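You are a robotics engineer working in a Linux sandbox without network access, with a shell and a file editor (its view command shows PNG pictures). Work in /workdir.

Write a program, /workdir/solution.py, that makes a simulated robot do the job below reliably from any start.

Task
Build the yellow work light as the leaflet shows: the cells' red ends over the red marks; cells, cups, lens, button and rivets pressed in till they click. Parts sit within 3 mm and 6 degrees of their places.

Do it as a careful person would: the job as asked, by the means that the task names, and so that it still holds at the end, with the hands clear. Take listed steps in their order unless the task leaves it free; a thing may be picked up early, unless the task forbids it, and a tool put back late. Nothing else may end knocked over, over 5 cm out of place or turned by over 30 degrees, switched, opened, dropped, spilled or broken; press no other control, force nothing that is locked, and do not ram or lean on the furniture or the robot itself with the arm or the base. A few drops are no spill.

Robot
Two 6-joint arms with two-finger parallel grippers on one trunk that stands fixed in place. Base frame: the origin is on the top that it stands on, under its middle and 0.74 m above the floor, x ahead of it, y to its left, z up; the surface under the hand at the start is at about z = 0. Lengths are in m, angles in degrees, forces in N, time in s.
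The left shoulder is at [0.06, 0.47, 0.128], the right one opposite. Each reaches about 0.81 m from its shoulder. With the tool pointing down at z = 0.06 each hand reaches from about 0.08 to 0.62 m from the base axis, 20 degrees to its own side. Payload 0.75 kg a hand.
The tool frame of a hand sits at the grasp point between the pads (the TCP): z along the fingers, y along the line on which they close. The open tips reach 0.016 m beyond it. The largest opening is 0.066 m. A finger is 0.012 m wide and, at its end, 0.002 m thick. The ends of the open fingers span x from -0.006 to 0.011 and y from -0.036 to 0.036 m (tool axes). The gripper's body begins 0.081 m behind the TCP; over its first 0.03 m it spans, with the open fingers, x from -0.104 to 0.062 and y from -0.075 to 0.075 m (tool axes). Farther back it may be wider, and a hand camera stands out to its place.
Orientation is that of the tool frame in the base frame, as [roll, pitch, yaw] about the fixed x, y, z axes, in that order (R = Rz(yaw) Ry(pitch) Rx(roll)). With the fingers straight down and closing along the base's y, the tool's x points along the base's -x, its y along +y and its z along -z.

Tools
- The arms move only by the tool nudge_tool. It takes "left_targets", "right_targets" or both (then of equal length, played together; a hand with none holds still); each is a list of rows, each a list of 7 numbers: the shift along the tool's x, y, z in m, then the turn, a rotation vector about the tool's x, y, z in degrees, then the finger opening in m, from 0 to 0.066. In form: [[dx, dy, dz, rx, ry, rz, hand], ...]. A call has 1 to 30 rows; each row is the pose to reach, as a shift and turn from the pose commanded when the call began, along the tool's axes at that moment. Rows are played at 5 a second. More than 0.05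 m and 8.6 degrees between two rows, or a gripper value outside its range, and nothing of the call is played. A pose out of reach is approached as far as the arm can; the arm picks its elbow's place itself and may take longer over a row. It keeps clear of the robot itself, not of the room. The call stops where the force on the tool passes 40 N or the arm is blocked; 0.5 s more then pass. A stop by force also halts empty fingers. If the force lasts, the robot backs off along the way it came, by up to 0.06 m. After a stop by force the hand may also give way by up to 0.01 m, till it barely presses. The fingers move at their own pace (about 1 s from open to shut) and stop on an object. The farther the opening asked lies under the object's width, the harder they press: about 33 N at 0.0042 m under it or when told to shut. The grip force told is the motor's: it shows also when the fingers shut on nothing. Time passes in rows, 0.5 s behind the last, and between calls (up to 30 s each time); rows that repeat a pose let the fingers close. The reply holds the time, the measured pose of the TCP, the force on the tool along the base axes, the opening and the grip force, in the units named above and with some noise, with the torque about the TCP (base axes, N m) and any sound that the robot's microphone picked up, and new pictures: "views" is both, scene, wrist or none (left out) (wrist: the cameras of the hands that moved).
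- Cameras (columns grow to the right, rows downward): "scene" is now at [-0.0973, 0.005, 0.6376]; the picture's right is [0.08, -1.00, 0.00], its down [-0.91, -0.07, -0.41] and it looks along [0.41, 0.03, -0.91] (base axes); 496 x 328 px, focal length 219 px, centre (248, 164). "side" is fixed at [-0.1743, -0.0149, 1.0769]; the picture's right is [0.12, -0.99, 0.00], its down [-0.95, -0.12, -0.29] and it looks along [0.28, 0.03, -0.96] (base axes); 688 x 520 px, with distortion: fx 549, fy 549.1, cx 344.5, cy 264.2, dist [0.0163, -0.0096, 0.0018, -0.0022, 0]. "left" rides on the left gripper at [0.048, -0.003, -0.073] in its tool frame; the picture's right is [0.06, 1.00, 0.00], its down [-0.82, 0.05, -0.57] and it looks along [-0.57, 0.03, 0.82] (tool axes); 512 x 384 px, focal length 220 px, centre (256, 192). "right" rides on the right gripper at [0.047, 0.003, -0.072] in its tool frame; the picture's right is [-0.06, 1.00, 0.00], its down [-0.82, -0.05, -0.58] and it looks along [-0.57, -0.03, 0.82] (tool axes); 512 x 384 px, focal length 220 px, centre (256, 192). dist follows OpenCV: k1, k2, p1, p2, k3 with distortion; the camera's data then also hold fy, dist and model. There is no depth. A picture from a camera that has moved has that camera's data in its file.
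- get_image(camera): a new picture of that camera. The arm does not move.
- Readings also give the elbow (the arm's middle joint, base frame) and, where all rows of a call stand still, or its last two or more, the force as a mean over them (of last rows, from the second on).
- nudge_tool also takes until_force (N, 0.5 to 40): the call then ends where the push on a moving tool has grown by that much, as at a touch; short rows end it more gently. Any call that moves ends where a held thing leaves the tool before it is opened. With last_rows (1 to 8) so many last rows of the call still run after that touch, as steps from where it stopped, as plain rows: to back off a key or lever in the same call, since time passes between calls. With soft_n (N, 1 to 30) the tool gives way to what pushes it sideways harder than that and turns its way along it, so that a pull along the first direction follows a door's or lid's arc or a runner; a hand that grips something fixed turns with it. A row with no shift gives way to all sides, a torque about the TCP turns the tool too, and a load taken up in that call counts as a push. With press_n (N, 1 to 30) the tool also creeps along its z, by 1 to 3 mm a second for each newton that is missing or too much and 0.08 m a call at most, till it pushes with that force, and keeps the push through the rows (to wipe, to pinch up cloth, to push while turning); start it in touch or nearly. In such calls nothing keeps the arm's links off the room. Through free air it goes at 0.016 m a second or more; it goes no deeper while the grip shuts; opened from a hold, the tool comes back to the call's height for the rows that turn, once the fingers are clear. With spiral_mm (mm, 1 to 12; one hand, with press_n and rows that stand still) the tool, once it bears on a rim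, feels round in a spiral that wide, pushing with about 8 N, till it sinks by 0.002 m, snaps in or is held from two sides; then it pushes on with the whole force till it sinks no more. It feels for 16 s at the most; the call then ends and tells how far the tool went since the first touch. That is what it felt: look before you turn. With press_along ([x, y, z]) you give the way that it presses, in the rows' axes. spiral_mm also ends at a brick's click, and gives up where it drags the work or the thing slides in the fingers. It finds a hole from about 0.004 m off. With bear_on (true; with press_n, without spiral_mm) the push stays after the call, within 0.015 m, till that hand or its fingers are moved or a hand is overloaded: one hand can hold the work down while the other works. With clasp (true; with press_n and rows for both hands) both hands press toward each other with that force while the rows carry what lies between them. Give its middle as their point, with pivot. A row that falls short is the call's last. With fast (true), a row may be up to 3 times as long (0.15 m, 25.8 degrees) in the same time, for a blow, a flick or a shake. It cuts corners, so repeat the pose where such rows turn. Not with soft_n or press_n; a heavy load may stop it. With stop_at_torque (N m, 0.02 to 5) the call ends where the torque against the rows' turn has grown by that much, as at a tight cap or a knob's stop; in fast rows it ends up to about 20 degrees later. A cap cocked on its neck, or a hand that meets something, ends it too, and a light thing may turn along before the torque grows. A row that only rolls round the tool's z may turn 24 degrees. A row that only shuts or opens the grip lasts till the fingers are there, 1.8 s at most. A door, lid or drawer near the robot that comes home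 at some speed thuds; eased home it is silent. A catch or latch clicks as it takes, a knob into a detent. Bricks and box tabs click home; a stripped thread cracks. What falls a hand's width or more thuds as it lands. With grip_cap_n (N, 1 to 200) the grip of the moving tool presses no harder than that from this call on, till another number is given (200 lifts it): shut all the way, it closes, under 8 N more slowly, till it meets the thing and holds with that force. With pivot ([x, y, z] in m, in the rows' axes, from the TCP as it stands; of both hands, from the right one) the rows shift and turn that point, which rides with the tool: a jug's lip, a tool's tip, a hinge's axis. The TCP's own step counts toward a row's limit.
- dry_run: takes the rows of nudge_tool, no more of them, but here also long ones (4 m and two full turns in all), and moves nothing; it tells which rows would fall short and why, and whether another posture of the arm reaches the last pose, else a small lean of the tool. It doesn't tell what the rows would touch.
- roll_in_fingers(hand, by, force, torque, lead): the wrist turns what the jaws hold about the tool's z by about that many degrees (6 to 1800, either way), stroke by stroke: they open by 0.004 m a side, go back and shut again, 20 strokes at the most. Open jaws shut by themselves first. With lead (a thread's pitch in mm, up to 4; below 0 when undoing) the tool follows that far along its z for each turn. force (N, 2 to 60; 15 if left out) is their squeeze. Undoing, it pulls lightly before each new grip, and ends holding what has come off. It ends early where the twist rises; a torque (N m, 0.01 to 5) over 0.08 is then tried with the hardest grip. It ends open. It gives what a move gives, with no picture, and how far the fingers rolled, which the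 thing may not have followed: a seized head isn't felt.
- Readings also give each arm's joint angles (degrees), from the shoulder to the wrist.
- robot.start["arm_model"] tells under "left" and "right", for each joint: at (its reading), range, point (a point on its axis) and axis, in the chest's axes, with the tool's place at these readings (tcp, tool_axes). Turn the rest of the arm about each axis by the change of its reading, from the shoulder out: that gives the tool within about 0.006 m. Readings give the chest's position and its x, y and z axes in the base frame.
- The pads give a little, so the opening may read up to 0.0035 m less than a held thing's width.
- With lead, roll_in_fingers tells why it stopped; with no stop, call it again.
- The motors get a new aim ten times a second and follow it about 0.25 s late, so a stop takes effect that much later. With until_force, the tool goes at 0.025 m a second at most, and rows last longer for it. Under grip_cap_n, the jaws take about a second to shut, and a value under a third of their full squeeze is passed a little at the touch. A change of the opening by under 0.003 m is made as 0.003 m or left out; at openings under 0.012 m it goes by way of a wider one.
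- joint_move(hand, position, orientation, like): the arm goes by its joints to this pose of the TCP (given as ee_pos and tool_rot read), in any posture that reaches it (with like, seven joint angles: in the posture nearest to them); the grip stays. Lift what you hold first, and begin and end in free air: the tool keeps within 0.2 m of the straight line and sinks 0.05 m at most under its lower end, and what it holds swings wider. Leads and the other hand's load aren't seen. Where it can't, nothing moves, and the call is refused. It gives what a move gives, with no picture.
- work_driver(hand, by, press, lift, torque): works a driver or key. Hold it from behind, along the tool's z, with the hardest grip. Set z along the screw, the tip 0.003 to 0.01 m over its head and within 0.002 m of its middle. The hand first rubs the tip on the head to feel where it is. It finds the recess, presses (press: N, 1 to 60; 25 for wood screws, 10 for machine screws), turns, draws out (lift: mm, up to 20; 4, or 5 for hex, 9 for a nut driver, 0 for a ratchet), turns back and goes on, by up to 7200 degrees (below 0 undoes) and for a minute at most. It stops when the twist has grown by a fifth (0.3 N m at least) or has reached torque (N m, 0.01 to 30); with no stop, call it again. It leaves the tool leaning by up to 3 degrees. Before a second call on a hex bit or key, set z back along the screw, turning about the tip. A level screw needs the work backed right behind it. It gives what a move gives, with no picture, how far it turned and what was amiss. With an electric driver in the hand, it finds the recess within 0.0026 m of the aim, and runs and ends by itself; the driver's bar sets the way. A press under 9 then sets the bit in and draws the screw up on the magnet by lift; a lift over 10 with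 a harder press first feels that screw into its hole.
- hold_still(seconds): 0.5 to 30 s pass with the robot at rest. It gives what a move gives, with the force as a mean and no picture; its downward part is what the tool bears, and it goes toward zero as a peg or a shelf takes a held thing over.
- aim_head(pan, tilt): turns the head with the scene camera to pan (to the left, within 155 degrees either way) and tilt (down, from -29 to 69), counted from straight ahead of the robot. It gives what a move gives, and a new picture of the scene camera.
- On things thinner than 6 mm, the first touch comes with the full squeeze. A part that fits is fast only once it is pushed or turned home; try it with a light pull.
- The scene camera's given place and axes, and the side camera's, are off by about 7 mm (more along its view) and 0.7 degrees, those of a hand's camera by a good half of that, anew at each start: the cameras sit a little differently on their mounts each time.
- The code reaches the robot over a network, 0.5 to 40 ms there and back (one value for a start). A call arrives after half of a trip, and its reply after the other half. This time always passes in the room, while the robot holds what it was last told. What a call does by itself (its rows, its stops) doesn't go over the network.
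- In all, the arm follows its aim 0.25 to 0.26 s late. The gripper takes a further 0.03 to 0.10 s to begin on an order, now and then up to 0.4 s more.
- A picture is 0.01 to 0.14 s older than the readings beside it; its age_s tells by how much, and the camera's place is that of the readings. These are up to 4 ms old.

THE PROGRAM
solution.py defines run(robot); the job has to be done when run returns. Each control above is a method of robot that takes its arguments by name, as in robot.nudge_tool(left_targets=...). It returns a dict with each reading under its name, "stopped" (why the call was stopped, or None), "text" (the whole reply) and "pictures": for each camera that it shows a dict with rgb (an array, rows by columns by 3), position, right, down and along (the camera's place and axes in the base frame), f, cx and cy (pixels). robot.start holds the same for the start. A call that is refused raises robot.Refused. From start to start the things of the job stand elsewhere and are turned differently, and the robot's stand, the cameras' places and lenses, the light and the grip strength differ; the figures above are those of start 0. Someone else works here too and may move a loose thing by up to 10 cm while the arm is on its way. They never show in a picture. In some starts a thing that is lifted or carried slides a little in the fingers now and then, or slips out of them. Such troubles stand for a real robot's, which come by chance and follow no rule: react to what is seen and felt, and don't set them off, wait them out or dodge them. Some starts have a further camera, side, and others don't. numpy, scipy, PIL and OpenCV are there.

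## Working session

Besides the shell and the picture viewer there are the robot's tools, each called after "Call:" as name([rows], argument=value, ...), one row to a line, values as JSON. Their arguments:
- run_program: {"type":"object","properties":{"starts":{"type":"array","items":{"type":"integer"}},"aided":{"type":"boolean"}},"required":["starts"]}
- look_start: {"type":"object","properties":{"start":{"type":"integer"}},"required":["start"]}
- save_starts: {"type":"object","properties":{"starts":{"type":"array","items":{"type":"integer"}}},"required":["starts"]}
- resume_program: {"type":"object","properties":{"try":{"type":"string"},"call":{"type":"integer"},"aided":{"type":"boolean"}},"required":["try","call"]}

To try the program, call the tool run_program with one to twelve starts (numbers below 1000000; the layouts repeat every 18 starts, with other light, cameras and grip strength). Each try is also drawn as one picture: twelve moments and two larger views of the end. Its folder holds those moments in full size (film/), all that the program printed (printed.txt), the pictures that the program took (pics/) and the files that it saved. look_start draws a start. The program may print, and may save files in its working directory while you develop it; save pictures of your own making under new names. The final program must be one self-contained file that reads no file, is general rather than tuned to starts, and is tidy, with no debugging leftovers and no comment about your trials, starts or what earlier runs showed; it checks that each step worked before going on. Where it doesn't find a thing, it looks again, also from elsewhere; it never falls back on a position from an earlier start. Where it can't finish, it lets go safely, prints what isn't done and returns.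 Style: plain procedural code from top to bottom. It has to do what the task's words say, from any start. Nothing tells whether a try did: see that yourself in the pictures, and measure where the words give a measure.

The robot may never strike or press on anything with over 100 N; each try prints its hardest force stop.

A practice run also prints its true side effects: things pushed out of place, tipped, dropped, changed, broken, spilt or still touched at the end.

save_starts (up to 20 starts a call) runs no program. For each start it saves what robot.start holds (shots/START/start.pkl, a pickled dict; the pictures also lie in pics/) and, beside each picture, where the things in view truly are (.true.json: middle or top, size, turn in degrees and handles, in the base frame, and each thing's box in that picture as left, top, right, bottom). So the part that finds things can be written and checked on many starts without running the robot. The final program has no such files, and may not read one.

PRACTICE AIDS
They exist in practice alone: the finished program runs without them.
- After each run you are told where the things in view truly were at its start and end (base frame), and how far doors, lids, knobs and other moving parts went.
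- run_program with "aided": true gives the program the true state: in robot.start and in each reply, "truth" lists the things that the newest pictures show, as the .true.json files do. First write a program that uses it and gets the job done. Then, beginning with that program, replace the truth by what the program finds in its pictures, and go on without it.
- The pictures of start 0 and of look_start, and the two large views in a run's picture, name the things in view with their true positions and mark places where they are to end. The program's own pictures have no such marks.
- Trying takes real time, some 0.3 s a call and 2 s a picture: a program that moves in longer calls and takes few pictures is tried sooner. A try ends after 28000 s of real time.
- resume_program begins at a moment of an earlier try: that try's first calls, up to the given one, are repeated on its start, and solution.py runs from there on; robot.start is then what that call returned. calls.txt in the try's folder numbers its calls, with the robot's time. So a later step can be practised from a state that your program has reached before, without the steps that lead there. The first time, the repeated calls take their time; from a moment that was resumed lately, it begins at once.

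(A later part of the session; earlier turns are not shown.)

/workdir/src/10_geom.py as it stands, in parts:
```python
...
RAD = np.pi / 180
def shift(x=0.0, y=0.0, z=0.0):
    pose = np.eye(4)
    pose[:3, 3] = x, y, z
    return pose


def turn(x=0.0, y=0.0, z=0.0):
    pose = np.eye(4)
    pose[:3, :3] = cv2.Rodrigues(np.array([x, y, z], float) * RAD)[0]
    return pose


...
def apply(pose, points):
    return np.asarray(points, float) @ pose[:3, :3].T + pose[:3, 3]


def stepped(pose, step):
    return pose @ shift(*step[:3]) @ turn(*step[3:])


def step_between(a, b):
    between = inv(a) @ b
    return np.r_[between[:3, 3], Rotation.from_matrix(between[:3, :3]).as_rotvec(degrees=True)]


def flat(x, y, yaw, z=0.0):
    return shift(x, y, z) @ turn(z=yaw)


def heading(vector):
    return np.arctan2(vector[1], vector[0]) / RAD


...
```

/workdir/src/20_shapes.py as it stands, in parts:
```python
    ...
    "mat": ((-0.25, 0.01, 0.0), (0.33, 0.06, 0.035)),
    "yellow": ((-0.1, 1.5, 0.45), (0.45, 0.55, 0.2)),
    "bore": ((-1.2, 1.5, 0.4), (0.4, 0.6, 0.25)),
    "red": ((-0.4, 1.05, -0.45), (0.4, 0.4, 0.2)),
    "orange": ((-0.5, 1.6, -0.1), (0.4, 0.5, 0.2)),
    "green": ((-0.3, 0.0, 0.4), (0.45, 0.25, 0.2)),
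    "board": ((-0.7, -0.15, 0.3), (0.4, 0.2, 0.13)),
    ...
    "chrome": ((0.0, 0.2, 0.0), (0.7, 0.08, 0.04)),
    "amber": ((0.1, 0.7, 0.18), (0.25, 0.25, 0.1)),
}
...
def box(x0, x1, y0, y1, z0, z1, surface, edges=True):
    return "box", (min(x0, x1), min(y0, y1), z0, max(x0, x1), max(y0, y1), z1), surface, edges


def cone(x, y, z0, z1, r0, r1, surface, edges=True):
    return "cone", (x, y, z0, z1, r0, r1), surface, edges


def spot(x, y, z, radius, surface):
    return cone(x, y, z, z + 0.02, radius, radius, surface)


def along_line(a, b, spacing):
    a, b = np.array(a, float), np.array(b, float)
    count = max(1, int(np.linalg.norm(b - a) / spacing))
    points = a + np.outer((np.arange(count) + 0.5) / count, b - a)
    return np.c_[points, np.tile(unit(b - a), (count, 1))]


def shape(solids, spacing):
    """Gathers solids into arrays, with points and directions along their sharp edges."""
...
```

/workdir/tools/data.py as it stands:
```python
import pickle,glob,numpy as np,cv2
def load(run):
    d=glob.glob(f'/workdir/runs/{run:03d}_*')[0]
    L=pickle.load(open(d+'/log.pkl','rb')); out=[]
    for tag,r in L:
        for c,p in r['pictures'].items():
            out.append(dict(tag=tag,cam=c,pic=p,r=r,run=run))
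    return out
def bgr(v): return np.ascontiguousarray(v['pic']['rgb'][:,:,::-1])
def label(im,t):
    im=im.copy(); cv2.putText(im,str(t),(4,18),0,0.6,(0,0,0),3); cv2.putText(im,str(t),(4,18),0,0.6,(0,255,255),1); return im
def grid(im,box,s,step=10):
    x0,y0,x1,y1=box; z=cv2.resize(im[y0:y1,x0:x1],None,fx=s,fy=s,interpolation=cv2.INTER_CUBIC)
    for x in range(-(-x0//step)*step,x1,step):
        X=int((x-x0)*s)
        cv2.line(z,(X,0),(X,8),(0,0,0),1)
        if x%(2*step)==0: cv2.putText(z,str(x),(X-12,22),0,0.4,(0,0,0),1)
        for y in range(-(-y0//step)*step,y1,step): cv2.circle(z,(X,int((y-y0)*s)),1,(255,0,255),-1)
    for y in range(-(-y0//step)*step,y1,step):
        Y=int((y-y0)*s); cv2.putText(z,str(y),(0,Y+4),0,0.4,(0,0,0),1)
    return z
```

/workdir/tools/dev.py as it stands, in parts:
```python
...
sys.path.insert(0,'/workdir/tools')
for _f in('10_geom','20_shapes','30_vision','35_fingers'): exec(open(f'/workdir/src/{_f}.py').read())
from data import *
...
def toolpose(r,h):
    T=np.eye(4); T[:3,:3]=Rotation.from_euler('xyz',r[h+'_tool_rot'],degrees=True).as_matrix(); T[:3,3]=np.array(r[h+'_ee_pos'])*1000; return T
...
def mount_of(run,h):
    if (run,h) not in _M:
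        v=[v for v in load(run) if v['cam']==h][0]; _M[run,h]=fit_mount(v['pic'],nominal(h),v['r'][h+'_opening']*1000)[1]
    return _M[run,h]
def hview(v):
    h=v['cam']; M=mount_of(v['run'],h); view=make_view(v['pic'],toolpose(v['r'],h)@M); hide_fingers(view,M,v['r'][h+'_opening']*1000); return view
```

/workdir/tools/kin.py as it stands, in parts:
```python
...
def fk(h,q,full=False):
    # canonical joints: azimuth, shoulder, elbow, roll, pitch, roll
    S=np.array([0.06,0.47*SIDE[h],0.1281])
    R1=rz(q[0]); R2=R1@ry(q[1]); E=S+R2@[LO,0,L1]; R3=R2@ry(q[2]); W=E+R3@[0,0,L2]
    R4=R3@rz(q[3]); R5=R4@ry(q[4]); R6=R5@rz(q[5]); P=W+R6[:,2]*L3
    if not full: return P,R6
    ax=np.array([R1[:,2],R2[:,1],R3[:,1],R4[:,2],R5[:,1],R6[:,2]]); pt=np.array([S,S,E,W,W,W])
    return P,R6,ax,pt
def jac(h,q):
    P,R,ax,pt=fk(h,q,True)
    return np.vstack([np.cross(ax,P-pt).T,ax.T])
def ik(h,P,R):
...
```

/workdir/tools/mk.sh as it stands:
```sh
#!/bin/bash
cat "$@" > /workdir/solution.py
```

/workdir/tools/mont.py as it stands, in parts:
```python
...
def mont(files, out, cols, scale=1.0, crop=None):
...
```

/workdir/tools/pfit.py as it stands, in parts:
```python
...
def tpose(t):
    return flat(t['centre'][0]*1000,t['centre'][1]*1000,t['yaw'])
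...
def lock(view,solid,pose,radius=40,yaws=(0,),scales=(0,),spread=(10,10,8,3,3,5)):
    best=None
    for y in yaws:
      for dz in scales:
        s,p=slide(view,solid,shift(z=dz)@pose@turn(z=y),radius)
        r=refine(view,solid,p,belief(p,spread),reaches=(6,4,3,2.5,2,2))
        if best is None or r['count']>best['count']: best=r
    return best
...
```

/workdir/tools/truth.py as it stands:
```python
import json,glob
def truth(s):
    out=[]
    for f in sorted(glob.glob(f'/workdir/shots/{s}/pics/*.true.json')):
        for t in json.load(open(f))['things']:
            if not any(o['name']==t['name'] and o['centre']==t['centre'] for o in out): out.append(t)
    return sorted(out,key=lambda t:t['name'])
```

View /workdir/v/a.png

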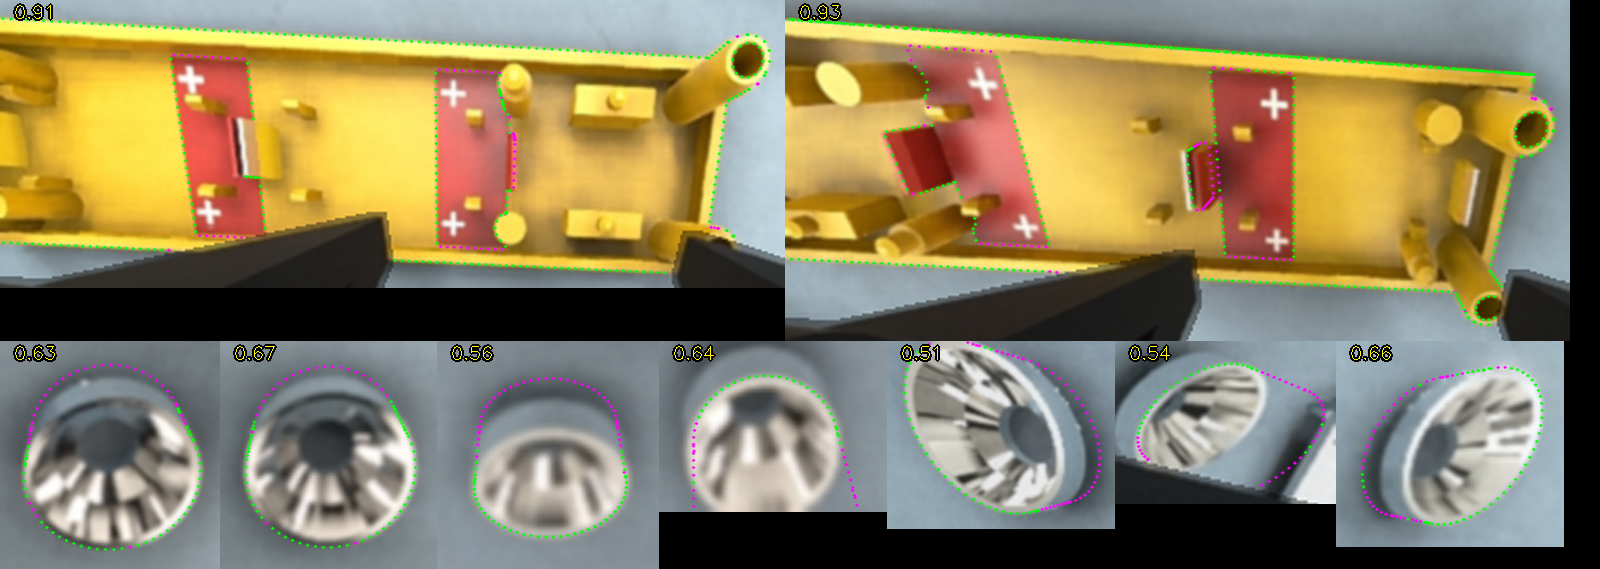

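```bash
cd /workdir; python - <<'E'
s=open('src/20_shapes.py').read()
s=s.replace('"yellow": ((-0.1, 1.5, 0.45), (0.45, 0.55, 0.2))','"yellow": ((-0.25, 1.35, 0.38), (0.45, 0.45, 0.16))').replace('"bore": ((-1.2, 1.5, 0.4), (0.4, 0.6, 0.25))','"bore": ((-1.45, 2.1, 0.62), (0.4, 0.55, 0.25))').replace('"red": ((-0.4, 1.05, -0.45), (0.4, 0.4, 0.2))','"red": ((-0.6, 1.1, -0.36), (0.4, 0.4, 0.15))').replace('"orange": ((-0.5, 1.6, -0.1), (0.4, 0.5, 0.2))','"orange": ((-0.5, 1.55, 0.0), (0.4, 0.4, 0.12))').replace('"green": ((-0.3, 0.0, 0.4), (0.45, 0.25, 0.2))','"green": ((-0.45, -0.1, 0.38), (0.45, 0.2, 0.15))').replace('"amber": ((0.1, 0.7, 0.18), (0.25, 0.25, 0.1))','"amber": ((0.08, 0.8, 0.23), (0.25, 0.3, 0.12))')
open('src/20_shapes.py','w').write(s)
s=open('tools/dev.py').read().replace("'20_shapes',","'20_shapes','25_parts',"); open('tools/dev.py','w').write(s)
E
cat > src/25_parts.py <<'E'


SIDES = (-1, 1)
CORNERS = [(96 * i, 19 * j) for i in SIDES for j in SIDES]
LAMPS = (-51, -17, 17, 51)


def back_solids():
    solids = [box(-105, 105, -28, 28, 0, 3.2, "yellow")]
    for side in SIDES:
        solids += [box(-105, 105, 25 * side, 28 * side, 0, 13.7, "yellow"),
                   box(102 * side, 105 * side, -28, 28, 0, 13.7, "yellow"),
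                   box(64, 84, 11.5 * side, 18.5 * side, 3, 20.5, "yellow")]
        solids += [cone(x, 17 * side, 3, 24.5, 4, 4, "yellow") for x in (-83, 49)]
        solids += [box(x - 2, x + 2, 9.3 * side, 12 * side, 3, 14, "yellow", False) for x in (-83, -35, -10, 38)]
        for x in (-41.6, 31.2):
            solids += [box(x - a, x + a, 18 * side - b, 18 * side + b, 3, 3.24, "white", False) for a, b in ((4, 1), (1, 4))]
    for x, y in CORNERS:
        solids += [cone(x, y, 3, 42.3, 5.1, 5.1, "yellow"), cone(x, y, 42.3, 44.3, 5.1, 4.4, "yellow"), spot(x, y, 44.3, 3.1, "bore")]
    solids += [cone(x, 17, 24.5, 31.4, 2.5, 2.5, "yellow") for x in (-83, 49)]
    solids += [box(x, x + 21, -24.5, 24.5, 3.2, 3.22, "red") for x in (-47, 26)]
    solids += [box(x, x + 2.2, -7, 7, 3, 18, "red", False) for x in (-26, 47)]
    solids += [box(x, x + 3, -7, 7, 3, 18, "yellow", False) for x in (-95, -22)]
    return solids


def strip_solids():
    solids = [box(-72, 72, -24, 24, 8, 8.8, "white"), box(-56, 56, 19, 23, 8.8, 8.82, "blue")]
    solids += [spot(66 * side, 17, 8.8, 2.9, "black") for side in SIDES]
    for x in LAMPS:
        solids += [cone(x, 0, 8.8, 12.3, 5, 4, "white", False), spot(x, 0, 12.35, 2.5, "amber")]
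    return solids


SOLIDS = {
    "back": back_solids(),
    "cell": [cone(0, 0, -32.5, 21.3, 9, 9, "green"), cone(0, 0, 21.3, 32.5, 9, 9, "red")],
    "switch": [box(-14, 14, -20, 20, 0, 2, "board"), box(-8, 8, -8, 8, 2, 18, "black"), cone(0, 0, 18, 23.2, 3, 3, "white")]
    + [box(8 * side, 12.4 * side, -5, 5, 2, 4, "chrome", False) for side in SIDES],
    "strip": strip_solids(),
    "cup": [cone(0, 0, 0, 7, 7, 15, "mat", False), cone(0, 0, 7, 15.9, 15, 15, "mat", False), spot(0, 0, 16, 15, "chrome")],
    "front": [box(-105, 105, -28, 28, 0, 34, "black"), box(-86, 52, -16, 16, 34, 34.02, "hole"), spot(74, 0, 34, 8.5, "hole")]
    + [spot(x, y, 34, 2.8, "hole") for x, y in CORNERS],
    "lens": [box(-71, 71, -17.9, 17.9, 3, 11, "lens")],
    "button": [cone(0, 0, 0, 17, 8, 8, "orange")],
    "rivet": [cone(0, 0, 0, 1.5, 0.8, 2.5, "white"), cone(0, 0, 1.5, 14, 2.5, 2.5, "white"), cone(0, 0, 14, 23, 6.1, 6.1, "white")],
}
SHAPES = {kind: shape(solids, 1.2 if kind in ("switch", "cup", "button", "rivet") else 2.5) for kind, solids in SOLIDS.items()}
E
cat > exp/f_arm.py <<'E'
import sys; sys.path.insert(0,'/workdir/tools')
from pfit import *
import kin
from scipy.optimize import least_squares
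def fkT(h,q):
    P,R=kin.fk(h,q); T=np.eye(4); T[:3,:3]=R; T[:3,3]=P*1000; return T
W=load(5); t=[t for t in truth(14) if 'back' in t['name']][0]; print(t['centre'],t['yaw'])
D=[]
for i in list(range(4,21))+list(range(28,33)):
    v=W[i]; h=v['cam']; view=hview(v); r=lock(view,SHAPES['back'],tpose(t),40,spread=(30,30,30,10,10,10)); T=toolpose(v['r'],h)
    q=kin.ik(h,T[:3,3]/1000,T[:3,:3]); tau=kin.jac(h,q).T@np.r_[v['r'][h+'_force'],v['r'][h+'_torque']]
    D.append(dict(h=h,q=q,seen=inv(view['pose'])@r['pose'],C=r['certainty'],tau=tau,M=mount_of(5,h)))
def res(x,full=False):
    B=flat(*x[:3]); out=[];raw=[]
    for d in D:
        k=3+12*(d['h']=='right'); o=x[k:k+6]*RAD; M=stepped(d['M'],x[k+6:k+12])
        e=step_between(d['seen'],inv(fkT(d['h'],d['q']+o)@M)@B); raw.append(e)
        S=np.linalg.inv(d['C'])*0.3+np.diag([.2,.2,.2,.05,.05,.05])**2
        out.append(np.linalg.solve(np.linalg.cholesky(S),e))
    if full: return np.array(raw)
    return np.r_[np.concatenate(out),x[3:]/np.tile([3]*6+[.5]*3+[.3]*3,2),(x[:3]-[t['centre'][0]*1000,t['centre'][1]*1000,t['yaw']])/[1,1,.5]]
S=least_squares(res,np.r_[t['centre'][0]*1000,t['centre'][1]*1000,t['yaw'],np.zeros(24)]); print(S.x[:3]); print(S.x[3:].reshape(4,6))
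for e,d in zip(res(S.x,True),D): print(d['h'][0],e,'q',(d['q']/RAD).round(),'tau',d['tau'])
E
python exp/f_arm.py
```

```text
[0.18, 0.036, 0.022] 156.0
[177.87  36.41 156.25]
[[-0.7   0.34  0.01  1.78  0.29 -0.89]
 [ 0.15 -0.04  0.01  0.12 -0.03 -0.09]
 [-1.23 -0.36  0.13  2.78  1.76 -3.4 ]
 [ 0.28  0.14  0.37  0.25  0.07 -0.11]]
l [-0.34 -0.3   0.11  0.01 -0.01  0.  ] q [ -73.   18.   85.    0.   78. -139.] tau [ 0.07  0.12 -3.6  -0.07 -2.74  0.01]
l [-0.51 -0.08 -0.28 -0.18  0.13  0.02] q [ -64.    7.  104.  -18.   57. -122.] tau [ 0.3   0.06 -4.04 -0.36 -2.46 -0.02]
l [-0.17 -0.4  -0.47 -0.25 -0.03  0.  ] q [ -79.   13.  103.    1.   64. -146.] tau [ 0.27  0.98  3.79  0.02  1.9  -0.02]
l [-0.71 -0.35 -0.05 -0.34  0.14  0.04] q [ -67.   27.   82.    0.   71. -134.] tau [-0.04  1.33  4.82  0.06  2.88  0.03]
l [-0.6  -0.24 -0.34 -0.11  0.03 -0.03] q [ -71.    6.  119.  -22.   41. -123.] tau [ 0.51  0.2  -3.63 -0.14 -2.04  0.08]
l [-0.99 -0.57 -0.03 -0.05  0.16  0.02] q [ -60.   20.   98.  -22.   51. -113.] tau [-0.61  0.89  4.07  0.4   2.14 -0.02]
l [-0.1  -0.3   0.04 -0.25  0.02 -0.04] q [ -80.   33.   66.    9.   94. -147.] tau [ 0.53  1.38  4.56 -0.29  2.99 -0.  ]
l [ 0.26 -0.21 -0.3  -0.27  0.01 -0.02] q [-72.  26.  78.   1.  77. 132.] tau [ 0.06 -0.64 -4.13  0.12 -2.75  0.  ]
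l [-0.1  -0.27 -0.61 -0.26 -0.17  0.05] q [-80.  18.  97.   1.  66. 124.] tau [ 0.17  0.12 -4.08  0.09 -2.72  0.02]
l [-0.56 -0.26  0.32 -0.2   0.35  0.03] q [-68.  30.  75.   0.  75. 135.] tau [ 0.2   1.21  3.85  0.13  2.34 -0.  ]
l [-0.01  0.21 -0.19 -0.2   0.03 -0.  ] q [-76.  22.  78.   0.  80.  38.] tau [-0.23  0.39 -3.48 -0.2  -3.13 -0.01]
l [-0.15  0.45 -0.28  0.23  0.07  0.05] q [-82.  20.  94.   1.  67.  31.] tau [ 0.1  -0.22 -4.46 -0.05 -2.86 -0.02]
l [-0.13  0.25  0.04 -0.06  0.05 -0.03] q [-71.  33.  72.   1.  75.  43.] tau [0.48 1.51 4.99 0.26 3.21 0.02]
l [-0.3   0.56 -0.04  0.02  0.1   0.04] q [-65.   9. 105. -18.  54.  59.] tau [ 0.59  0.38 -3.52 -0.08 -2.25  0.06]
l [-0.73  0.15 -0.13 -0.12  0.4  -0.02] q [-69.  30.  76.   0.  74. -45.] tau [-0.06  1.    4.53  0.04  2.94  0.05]
l [-0.44  0.09  0.2  -0.05  0.17 -0.  ] q [-69.  30.  75.   0.  75.   1.] tau [-0.07 -0.43 -1.05  0.06 -0.48 -0.02]
l [12.21  0.93  2.03  3.18 -0.01  0.01] q [-71.  28.  76.   0.  76. -90.] tau [-0.3   0.56 -3.   -0.   -2.84  0.03]
r [-0.39  0.16 -0.01  0.39 -0.11  0.04] q [77. 38. 51. -1. 91. 11.] tau [0.28 1.81 4.85 0.23 3.82 0.02]
r [ 0.03 -0.21 -0.33 -0.06 -0.17 -0.03] q [70. 40. 59. -1. 81.  4.] tau [ 0.03 -2.44 -1.75 -0.09 -0.19 -0.  ]
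r [ 0.31  0.2   0.17 -0.17 -0.01  0.05] q [81. 44. 52. -1. 85. 14.] tau [-0.11  2.43  5.26 -0.02  3.75 -0.02]
r [-0.1  -0.08 -0.24 -0.09  0.27  0.06] q [71. 36. 66. -0. 79. 95.] tau [ 0.01 -0.55 -4.47 -0.18 -3.46 -0.06]
r [ 0.01  0.06  0.17 -0.07 -0.05 -0.03] q [  77.   33.   62.   -1.   86. -169.] tau [-0.37  2.33 -0.07 -0.03 -1.46  0.04]
```

```bash
cd /workdir; cat > exp/lay.py <<'E'
import sys; sys.path.insert(0,'/workdir/tools')
from pfit import *
ims=[]
col={'back':(0,200,255),'front':(60,60,60),'strip':(255,255,255),'lens':(255,220,180),'cell':(0,160,0),'switch':(60,90,0),'cup':(160,160,160),'button':(0,100,255),'rivet':(255,0,255)}
for s in range(18):
    im=np.full((260,440,3),(190,170,140),np.uint8); f=lambda p:(int(220-p[1]*.36),int(225-p[0]*.36))
    cv2.circle(im,f((0,0)),int(50*.36),(0,0,0),-1)
    for y in(-470,470): cv2.circle(im,f((60,y)),int(100*.36),(0,0,0),-1)
    P=[]
    for t in truth(s):
        k=[k for k in col if k in t['name']]
        c=np.array(t['centre'])*1000
        if not k:
            if c[1]>-600: print(s,t['name'],t['centre'],t['size'],t['yaw'])
            continue
        k=k[0]; a,b=np.array(t['size'][:2])*500
        if k in('cup','button','rivet'): r={'cup':15,'button':8,'rivet':10}[k]; u=np.linspace(0,6.28,24); pts=np.c_[r*np.cos(u),r*np.sin(u),0*u]
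        else: pts=np.vstack([along_line(p,q,3)[:,:3] for p,q in zip([(a,b,0),(-a,b,0),(-a,-b,0),(a,-b,0)],[(-a,b,0),(-a,-b,0),(a,-b,0),(a,b,0)])])
        pts=apply(tpose(t),pts)[:,:2]; P.append((k,pts)); cv2.fillPoly(im,[np.array([f(p) for p in pts])],col[k])
    g=sorted((cKDTree(a[1]).query(b[1])[0].min().round(),a[0],b[0]) for i,a in enumerate(P) for b in P[:i]); print(s,len(P),[(int(d),a,b) for d,a,b in g[:3]],'mast',min((int(np.hypot(*p.mean(0))),k) for k,p in P),'base',min((int(np.hypot(p.mean(0)[0]-60,abs(p.mean(0)[1])-470)),k) for k,p in P),'far',max((int(np.hypot(p.mean(0)[0]-60,abs(p.mean(0)[1])-470)),k) for k,p in P))
    cv2.rectangle(im,f((345,28)),f((135,-28)),(0,0,255),1); ims.append(label(im,s))
mont(ims,'v/a.png',4)
E
python exp/lay.py
```

```text
0 16 [(0, 'rivet', 'rivet'), (21, 'front', 'strip'), (30, 'back', 'lens')] mast (163, 'cell') base (128, 'rivet') far (514, 'lens')
1 16 [(22, 'cell', 'lens'), (36, 'switch', 'button'), (39, 'front', 'button')] mast (214, 'cup') base (179, 'cup') far (636, 'switch')
2 16 [(27, 'back', 'button'), (29, 'switch', 'rivet'), (31, 'switch', 'rivet')] mast (172, 'cup') base (197, 'cell') far (581, 'cup')
3 16 [(16, 'switch', 'rivet'), (28, 'button', 'rivet'), (37, 'back', 'cup')] mast (210, 'strip') base (246, 'cell') far (570, 'rivet')
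4 16 [(19, 'back', 'switch'), (19, 'switch', 'rivet'), (20, 'cup', 'lens')] mast (139, 'cup') base (160, 'button') far (527, 'lens')
5 16 [(21, 'cell', 'strip'), (25, 'rivet', 'cell'), (29, 'back', 'lens')] mast (126, 'rivet') base (137, 'switch') far (563, 'lens')
6 16 [(22, 'rivet', 'rivet'), (31, 'front', 'lens'), (33, 'strip', 'cup')] mast (136, 'cup') base (191, 'cell') far (598, 'lens')
7 16 [(21, 'rivet', 'cell'), (22, 'cup', 'cup'), (28, 'rivet', 'lens')] mast (124, 'rivet') base (159, 'switch') far (485, 'lens')
8 16 [(19, 'front', 'lens'), (21, 'back', 'cell'), (28, 'rivet', 'rivet')] mast (211, 'rivet') base (191, 'button') far (631, 'cup')
9 16 [(30, 'rivet', 'rivet'), (39, 'back', 'rivet'), (40, 'rivet', 'cup')] mast (106, 'rivet') base (179, 'strip') far (507, 'lens')
10 16 [(17, 'back', 'lens'), (22, 'back', 'cup'), (30, 'button', 'lens')] mast (168, 'rivet') base (158, 'cell') far (518, 'cup')
11 16 [(28, 'button', 'cup'), (29, 'back', 'button'), (31, 'cup', 'cup')] mast (130, 'rivet') base (206, 'cell') far (575, 'lens')
12 16 [(22, 'back', 'lens'), (37, 'back', 'strip'), (41, 'rivet', 'cup')] mast (180, 'cup') base (184, 'cell') far (608, 'cup')
13 16 [(37, 'rivet', 'lens'), (38, 'rivet', 'cell'), (47, 'rivet', 'cell')] mast (88, 'cup') base (168, 'cup') far (512, 'lens')
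14 16 [(33, 'strip', 'cup'), (34, 'button', 'rivet'), (39, 'cup', 'cup')] mast (111, 'strip') base (162, 'cell') far (551, 'rivet')
15 16 [(17, 'rivet', 'cell'), (24, 'front', 'cup'), (28, 'front', 'lens')] mast (95, 'switch') base (134, 'cup') far (559, 'lens')
16 16 [(37, 'front', 'cup'), (43, 'strip', 'cup'), (45, 'back', 'lens')] mast (166, 'strip') base (236, 'button') far (608, 'lens')
17 16 [(31, 'button', 'cell'), (34, 'back', 'cup'), (38, 'back', 'cup')] mast (163, 'rivet') base (145, 'cell') far (544, 'cup')
```

View /workdir/v/a.png

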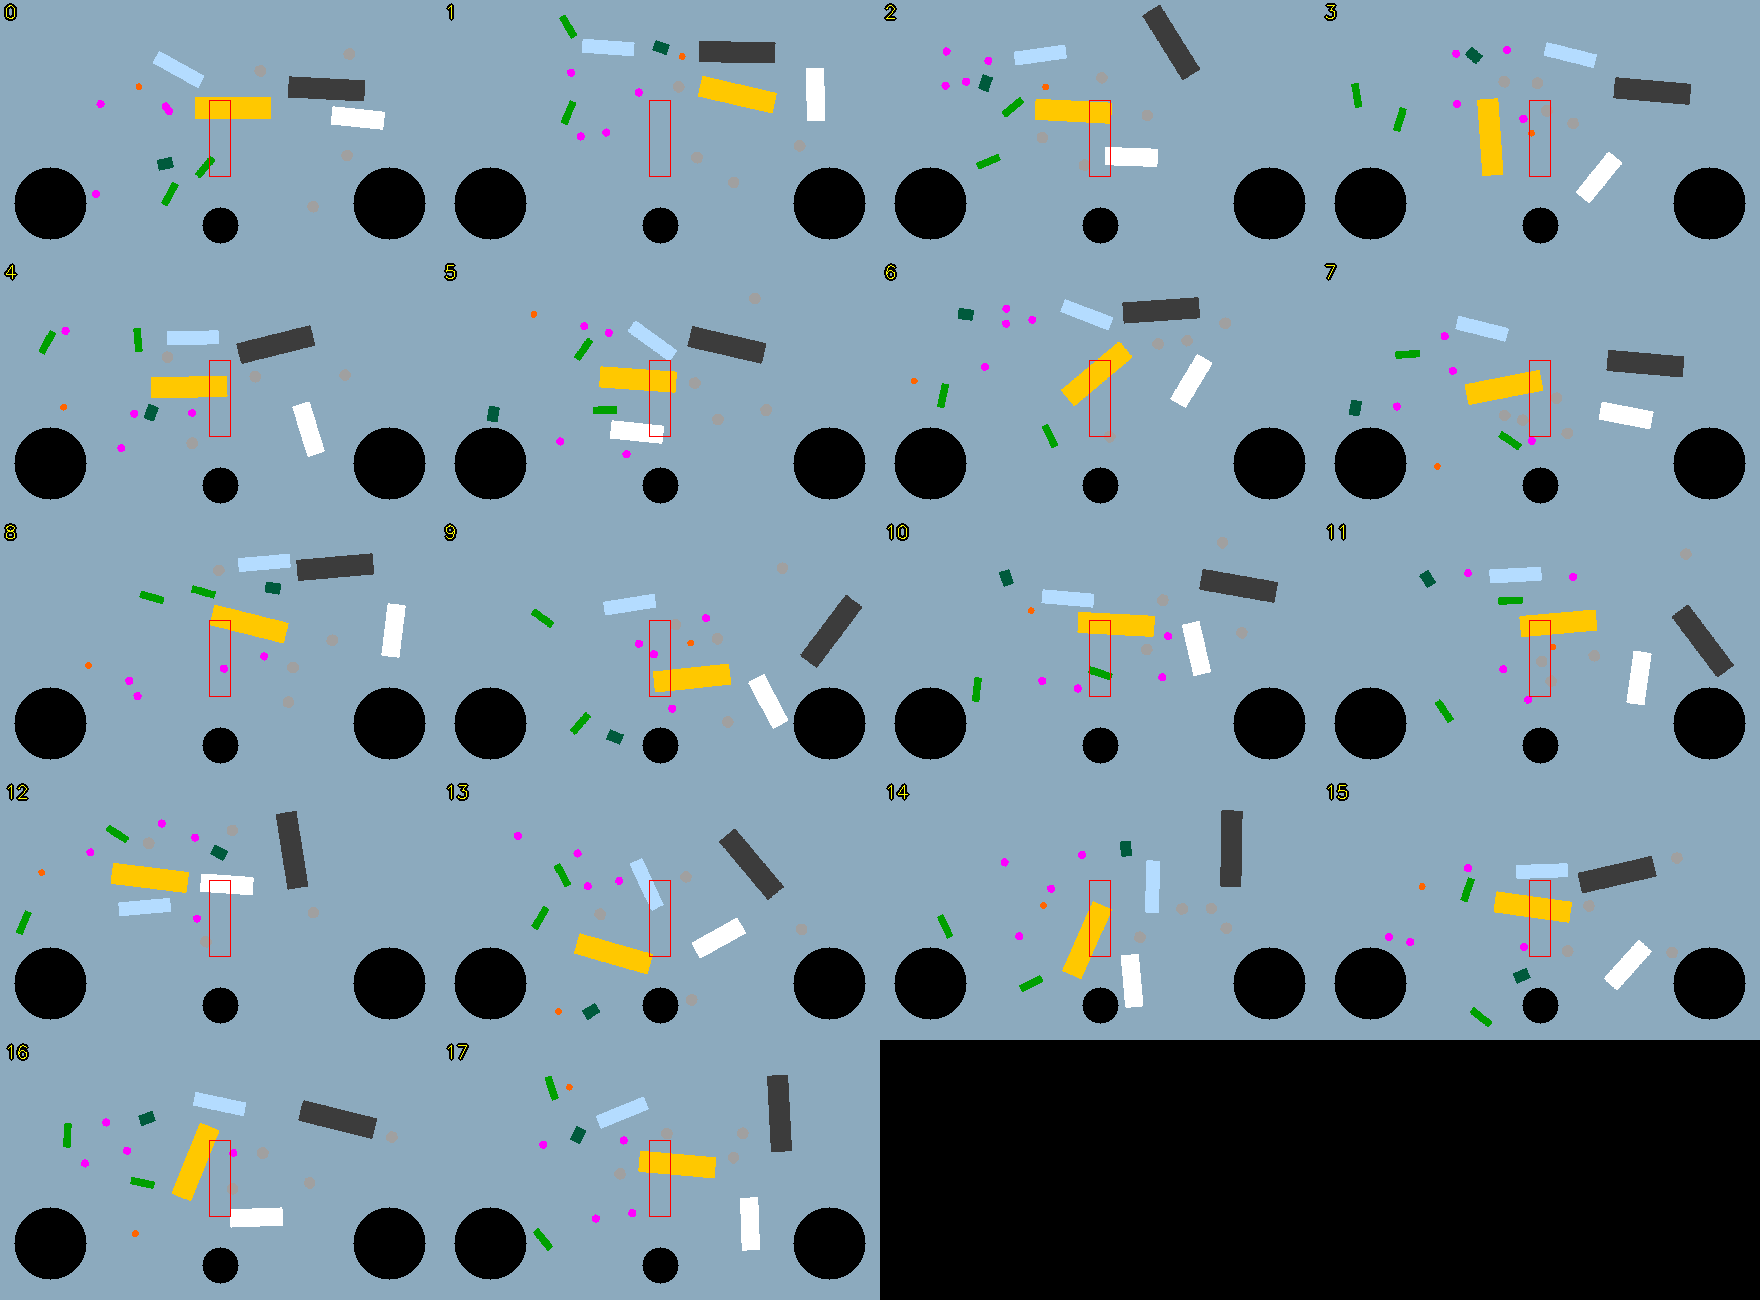

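```bash
cd /workdir; cat > src/40_arms.py <<'E'


# ---------------------------------------------------------------------------------------------
# The arms
# ---------------------------------------------------------------------------------------------

SHOULDERS = {"left": np.array([60, 470, 128.1]), "right": np.array([60, -470, 128.1])}
UPPER_ARM, ELBOW_OFFSET, FOREARM, WRIST_TO_TCP = 300.0, 59.55, 300.0, 199.8
LOWEST = np.array([-170, -95, 30, -165, 12, -168])
HIGHEST = np.array([170, 66, 172, 165, 120, 168])
FRICTION = np.array([0.2, 0.95, 0.65, 0.35, 0.35, 0.3])


def forward(hand, q):
    """The tool's pose for the angles of waist, shoulder, elbow, forearm, wrist and hand."""
    return (shift(*SHOULDERS[hand]) @ turn(z=q[0]) @ turn(y=q[1]) @ shift(ELBOW_OFFSET, 0, UPPER_ARM) @ turn(y=q[2])
            @ shift(z=FOREARM) @ turn(z=q[3]) @ turn(y=q[4]) @ turn(z=q[5]) @ shift(z=WRIST_TO_TCP))


def inverse(hand, pose):
    wrist = pose[:3, 3] - WRIST_TO_TCP * pose[:3, 2] - SHOULDERS[hand]
    upper, bend = np.hypot(UPPER_ARM, ELBOW_OFFSET), np.arctan2(ELBOW_OFFSET, UPPER_ARM)
    knee = np.arccos(np.clip((wrist @ wrist - upper ** 2 - FOREARM ** 2) / (2 * upper * FOREARM), -1, 1))
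    shoulder = (np.arctan2(np.hypot(*wrist[:2]), wrist[2]) - bend
                - np.arctan2(FOREARM * np.sin(knee), upper + FOREARM * np.cos(knee)))
    arm = np.array([heading(wrist), shoulder / RAD, (knee + bend) / RAD])
    rest = (turn(z=arm[0]) @ turn(y=arm[1] + arm[2])).T @ pose
    return np.r_[arm, heading(rest[:2, 2]), np.arccos(np.clip(rest[2, 2], -1, 1)) / RAD, heading(rest[2, :2] * (-1, 1))]


def joints_for(arm, pose):
    """The motors' angles that truly bring the tool to a pose."""
    return inverse(arm["hand"], pose) - arm["offsets"]


def in_range(q, margin=0.0):
    return bool(np.all(q > LOWEST + margin) and np.all(q < HIGHEST - margin))


def tool(arm):
    return forward(arm["hand"], arm["joints"] + arm["offsets"])


def read_pose(reply, hand):
    pose = shift(*np.array(reply[hand + "_ee_pos"]) * 1000)
    pose[:3, :3] = Rotation.from_euler("xyz", reply[hand + "_tool_rot"], degrees=True).as_matrix()
    return pose


def given_pose(picture):
    pose = shift(*np.array(picture["position"]) * 1000)
    pose[:3, :3] = Rotation.from_matrix(np.array([picture["right"], picture["down"], picture["along"]]).T).as_matrix()
    return pose
E
cat > exp/e4.py <<'E'
import pickle,time
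LOG=[]
def down(x,y,z,yaw=0,pitch=0): return shift(x,y,z)@turn(z=yaw)@turn(y=pitch)@turn(y=180)
def play(robot,arm,cs,op=66,**kw):
    h=arm['hand']; T0=forward(h,arm['cmd']); rows=[]
    for c in cs:
        s=step_between(T0,forward(h,c)); rows.append([*map(float,s[:3]/1000),*map(float,s[3:]),op/1000])
    r=robot.nudge_tool(**{h+'_targets':rows},**kw); q0=arm['joints']; c0=arm['cmd']
    arm['cmd']=cs[-1]; arm['joints']=inverse(h,read_pose(r,h))
    LOG.append((arm.get('tag',''),dict(r,hand=h,cmd=arm['cmd'],q=arm['joints'],c0=c0,q0=q0))); return r
def go(robot,arm,c,hold=0,**kw):
    h=arm['hand']; c0=arm['cmd']; n=1
    while True:
        cs=[c0+(c-c0)*k/n for k in range(n+1)]; T=[forward(h,x) for x in cs]; S=np.array([step_between(a,b) for a,b in zip(T,T[1:])])
        if np.linalg.norm(S[:,:3],axis=1).max()<45 and np.linalg.norm(S[:,3:],axis=1).max()<8: break
        n+=1
    cs=cs[1:]+[c]*hold
    while len(cs)>20: play(robot,arm,cs[:18]); cs=cs[18:]
    return play(robot,arm,cs,**kw)
def run(robot):
    t0=time.time(); np.set_printoptions(precision=2,suppress=True,linewidth=200); LOG.append(('start',robot.start)); rng=np.random.default_rng(1)
    A={h:dict(hand=h,joints=inverse(h,read_pose(robot.start,h)),cmd=inverse(h,read_pose(robot.start,h)),offsets=np.zeros(6)) for h in('left','right')}
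    for h,s in(('left',1),('right',-1)): go(robot,A[h],inverse(h,down(330,s*520,260)))
    for pan,tilt in((0,66),(40,62),(-40,62)): LOG.append(('head',robot.aim_head(pan=pan,tilt=tilt)))
    arm=A['right']; h='right'; arm['tag']='big'
    for r in(170,250,350,450,540):
        for z in(110,190,110):
            go(robot,arm,inverse(h,down(60+r*np.cos((z-40)/300),-470+r*np.sin((z-40)/300),z,z/5)))
    arm['tag']='small'; go(robot,arm,inverse(h,down(240,0,160,0))); go(robot,arm,inverse(h,down(240,0,120,0)))
    for rep in range(2):
      for sgn in(1,-1):
        for k in range(9):
            go(robot,arm,arm['cmd']+sgn*FRICTION*0.4,hold=rep)
    arm['tag']='wait'
    for k in range(3): go(robot,arm,arm['cmd'],hold=5)
    arm['tag']='tiny'
    for k in range(12): go(robot,arm,arm['cmd']-0.04)
    pickle.dump(LOG,open('log.pkl','wb')); print('real',time.time()-t0,t0,LOG[-1][1]['time'])
E
tools/mk.sh src/10_geom.py src/40_arms.py exp/e4.py
```

```text
(no output)
```

Call:
run_program(starts=[1,8,13])

```text
start 1: the program ran to its end; ended at 76 s after 73 calls; force stops 0; side effects: none; picture: runs/006_start1/film.png
truly, at the start (base frame, m): work light back middle [0.362, -0.215, 0.022], turned -103.0 degrees; switch board middle [0.493, -0.003, 0.012], turned -18.0 degrees; lamp strip middle [0.363, -0.432, 0.006], turned 1.0 degrees; work light front middle [0.48, -0.214, 0.017], turned -91.0 degrees; lithium cell middle [0.312, 0.254, 0.009], turned 157.0 degrees; lithium cell middle [0.551, 0.255, 0.009], turned 30.0 degrees; beam cup middle [0.187, -0.103, 0.008], turned -22.0 degrees; beam cup middle [0.384, -0.052, 0.008], turned -5.0 degrees; beam cup middle [0.22, -0.388, 0.008], turned 120.0 degrees; beam cup middle [0.118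, -0.204, 0.008], turned -44.0 degrees; bar lens middle [0.493, 0.144, 0.006], turned -94.0 degrees; rubber button middle [0.468, -0.062, 0.009], turned 13.0 degrees; push rivet middle [0.246, 0.22, 0.006], turned -169.0 degrees; push rivet middle [0.257, 0.149, 0.012], turned 16.0 degrees; push rivet middle [0.368, 0.059, 0.006], turned -150.0 degrees; push rivet middle [0.423, 0.247, 0.006], turned -113.0 degrees
truly, at the end (base frame, m): work light back middle [0.362, -0.215, 0.022], turned -103.0 degrees; switch board middle [0.493, -0.003, 0.012], turned -18.0 degrees; lamp strip middle [0.363, -0.432, 0.006], turned 1.0 degrees; work light front middle [0.48, -0.214, 0.017], turned -91.0 degrees; lithium cell middle [0.312, 0.254, 0.009], turned 157.0 degrees; lithium cell middle [0.551, 0.255, 0.009], turned 30.0 degrees; beam cup middle [0.187, -0.103, 0.008], turned -22.0 degrees; beam cup middle [0.384, -0.052, 0.008], turned -5.0 degrees; beam cup middle [0.22, -0.388, 0.008], turned 120.0 degrees; beam cup middle [0.118, -0.204, 0.008], turned -44.0 degrees; bar lens middle [0.493, 0.144, 0.006], turned -94.0 degrees; rubber button middle [0.468, -0.062, 0.009], turned 13.0 degrees; push rivet middle [0.246, 0.22, 0.006], turned -169.0 degrees; push rivet middle [0.257, 0.149, 0.012], turned 16.0 degrees; push rivet middle [0.368, 0.059, 0.006], turned -150.0 degrees; push rivet middle [0.423, 0.247, 0.006], turned -113.0 degrees
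real 135.06553173065186 1798452366.8467968 76.4

start 8: the program ran to its end; ended at 75 s after 73 calls; force stops 0; side effects: none; picture: runs/006_start8/film.png
truly, at the start (base frame, m): work light back middle [0.336, -0.081, 0.022], turned -104.0 degrees; switch board middle [0.436, -0.147, 0.012], turned -9.0 degrees; lamp strip middle [0.318, -0.482, 0.006], turned -7.0 degrees; work light front middle [0.494, -0.32, 0.017], turned -85.0 degrees; lithium cell middle [0.425, 0.046, 0.009], turned 74.0 degrees; lithium cell middle [0.41, 0.189, 0.009], turned -106.0 degrees; beam cup middle [0.485, 0.003, 0.008], turned -22.0 degrees; beam cup middle [0.119, -0.19, 0.008], turned -67.0 degrees; beam cup middle [0.291, -0.312, 0.008], turned 47.0 degrees; beam cup middle [0.215, -0.203, 0.008], turned -113.0 degrees; bar lens middle [0.506, -0.123, 0.006], turned 95.0 degrees; rubber button middle [0.221, 0.365, 0.009], turned 136.0 degrees; push rivet middle [0.178, 0.252, 0.006], turned 168.0 degrees; push rivet middle [0.246, -0.123, 0.006], turned 135.0 degrees; push rivet middle [0.212, -0.011, 0.006], turned 151.0 degrees; push rivet middle [0.136, 0.229, 0.006], turned 52.0 degrees
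truly, at the end (base frame, m): work light back middle [0.336, -0.081, 0.022], turned -104.0 degrees; switch board middle [0.436, -0.147, 0.012], turned -9.0 degrees; lamp strip middle [0.318, -0.482, 0.006], turned -7.0 degrees; work light front middle [0.494, -0.32, 0.017], turned -85.0 degrees; lithium cell middle [0.425, 0.046, 0.009], turned 74.0 degrees; lithium cell middle [0.41, 0.189, 0.009], turned -106.0 degrees; beam cup middle [0.485, 0.003, 0.008], turned -22.0 degrees; beam cup middle [0.119, -0.19, 0.008], turned -67.0 degrees; beam cup middle [0.291, -0.312, 0.008], turned 47.0 degrees; beam cup middle [0.215, -0.203, 0.008], turned -113.0 degrees; bar lens middle [0.506, -0.123, 0.006], turned 95.0 degrees; rubber button middle [0.221, 0.365, 0.009], turned 136.0 degrees; push rivet middle [0.178, 0.252, 0.006], turned 168.0 degrees; push rivet middle [0.246, -0.123, 0.006], turned 135.0 degrees; push rivet middle [0.212, -0.011, 0.006], turned 151.0 degrees; push rivet middle [0.136, 0.229, 0.006], turned 52.0 degrees
real 130.7716977596283 1798452363.8951955 75.0

start 13: the program ran to its end; ended at 75 s after 73 calls; force stops 1, the hardest at 116 N; side effects: none; picture: runs/006_start13/film.png
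truly, at the start (base frame, m): work light back middle [0.142, 0.129, 0.022], turned -106.0 degrees; switch board middle [-0.018, 0.191, 0.012], turned 32.0 degrees; lamp strip middle [0.186, -0.163, 0.006], turned -61.0 degrees; work light front middle [0.391, -0.254, 0.017], turned 40.0 degrees; lithium cell middle [0.36, 0.271, 0.009], turned 28.0 degrees; lithium cell middle [0.242, 0.332, 0.014], turned 149.0 degrees; beam cup middle [0.21, -0.393, 0.008], turned 160.0 degrees; beam cup middle [0.252, 0.166, 0.008], turned -151.0 degrees; beam cup middle [0.356, -0.072, 0.008], turned -80.0 degrees; beam cup middle [0.014, -0.088, 0.008], turned 72.0 degrees; bar lens middle [0.335, 0.037, 0.006], turned -155.0 degrees; rubber button middle [-0.018, 0.282, 0.009], turned 97.0 degrees; push rivet middle [0.47, 0.395, 0.006], turned -113.0 degrees; push rivet middle [0.421, 0.229, 0.006], turned 23.0 degrees; push rivet middle [0.345, 0.113, 0.006], turned -61.0 degrees; push rivet middle [0.33, 0.201, 0.006], turned 93.0 degrees
truly, at the end (base frame, m): work light back middle [0.142, 0.129, 0.022], turned -106.0 degrees; switch board middle [-0.018, 0.191, 0.012], turned 32.0 degrees; lamp strip middle [0.186, -0.163, 0.006], turned -61.0 degrees; work light front middle [0.391, -0.254, 0.017], turned 40.0 degrees; lithium cell middle [0.36, 0.271, 0.009], turned 28.0 degrees; lithium cell middle [0.242, 0.332, 0.014], turned 149.0 degrees; beam cup middle [0.21, -0.393, 0.008], turned 160.0 degrees; beam cup middle [0.252, 0.166, 0.008], turned -151.0 degrees; beam cup middle [0.356, -0.072, 0.008], turned -80.0 degrees; beam cup middle [0.014, -0.088, 0.008], turned 72.0 degrees; bar lens middle [0.335, 0.037, 0.006], turned -155.0 degrees; rubber button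 middle [-0.018, 0.282, 0.009], turned 97.0 degrees; push rivet middle [0.47, 0.395, 0.006], turned -113.0 degrees; push rivet middle [0.421, 0.229, 0.006], turned 23.0 degrees; push rivet middle [0.345, 0.113, 0.006], turned -61.0 degrees; push rivet middle [0.33, 0.201, 0.006], turned 93.0 degrees
real 135.16410064697266 1798452366.0320003 75.0
```

```bash
cd /workdir; python - <<'E'
import pickle,numpy as np
np.set_printoptions(precision=2,suppress=True,linewidth=220)
L=pickle.load(open('runs/006_start13/log.pkl','rb'))
print({k:v for k,v in L[0][1].items() if 'pos' in k or 'rot' in k or 'joint' in k})
for i,(t,r) in enumerate(L):
    if r.get('stopped'): print(i,t,r['text'][:900],r['c0'],r['cmd'],r['q'])
E
```

```text
{'left_ee_pos': [0.3908, 0.2442, 0.2127], 'left_tool_rot': [179.5, -0.6, 180.0], 'left_joint angles': [34.4, 8.5, 0.0, 82.1, 0.0, 90.2, 34.3], 'right_ee_pos': [0.2787, -0.0744, 0.2512], 'right_tool_rot': [-179.1, -0.4, -179.7], 'right_joint angles': [61.1, 20.9, 0.0, 56.8, 0.0, 103.3, 60.7], 'chest position': [0.0001, -0.0001, 0.128]}
18 big time: 25.1
left_ee_pos: [0.3316, 0.5195, 0.2576]
left_tool_rot: [-179.2, -0.3, -179.9]
left_force: [4.3, 0.6, 3.3]
left_torque: [0.0, 0.31, 0.03]
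left_opening: 0.066
left_grasp_force: 0.0
left_joint angles: [-10.8, -15.2, 0.0, 100.6, 0.7, 95.1, -10.7]
left_elbow: [0.0389, 0.4658, 0.4329]
right_ee_pos: [0.5339, -0.3583, 0.1142]
right_tool_rot: [178.9, -1.9, -158.1]
right_force: [3.4, 0.3, 5.5]
right_torque: [0.43, -1.65, 0.01]
right_opening: 0.066
right_grasp_force: 0.0
right_joint angles: [12.9, 29.0, 0.0, 70.1, 0.8, 83.0, -9.2]
right_elbow: [0.253, -0.4261, 0.3611]
right joints allow a turn about the tool's z of: [180.0, -160.0]
chest position: [0.0002, -0.0001, 0.128]
chest axes: [[1.0, 0.0002, 0.0001], [-0.0002, 1.0, 0.0], [-0.0001, 0.0, 1.0]]
head pan, tilt: [-40.0, 62.0]
stops so far: 1, the hardest at 116 N
stopped in row 3 (right hand): the force on the tool passed its limit at 11 [13.37 20.42 84.78  0.   74.8  -8.63] [13.37 40.5  50.99  0.   88.52 -8.63] [12.94 29.07 70.05  0.8  82.93 -9.06]
```

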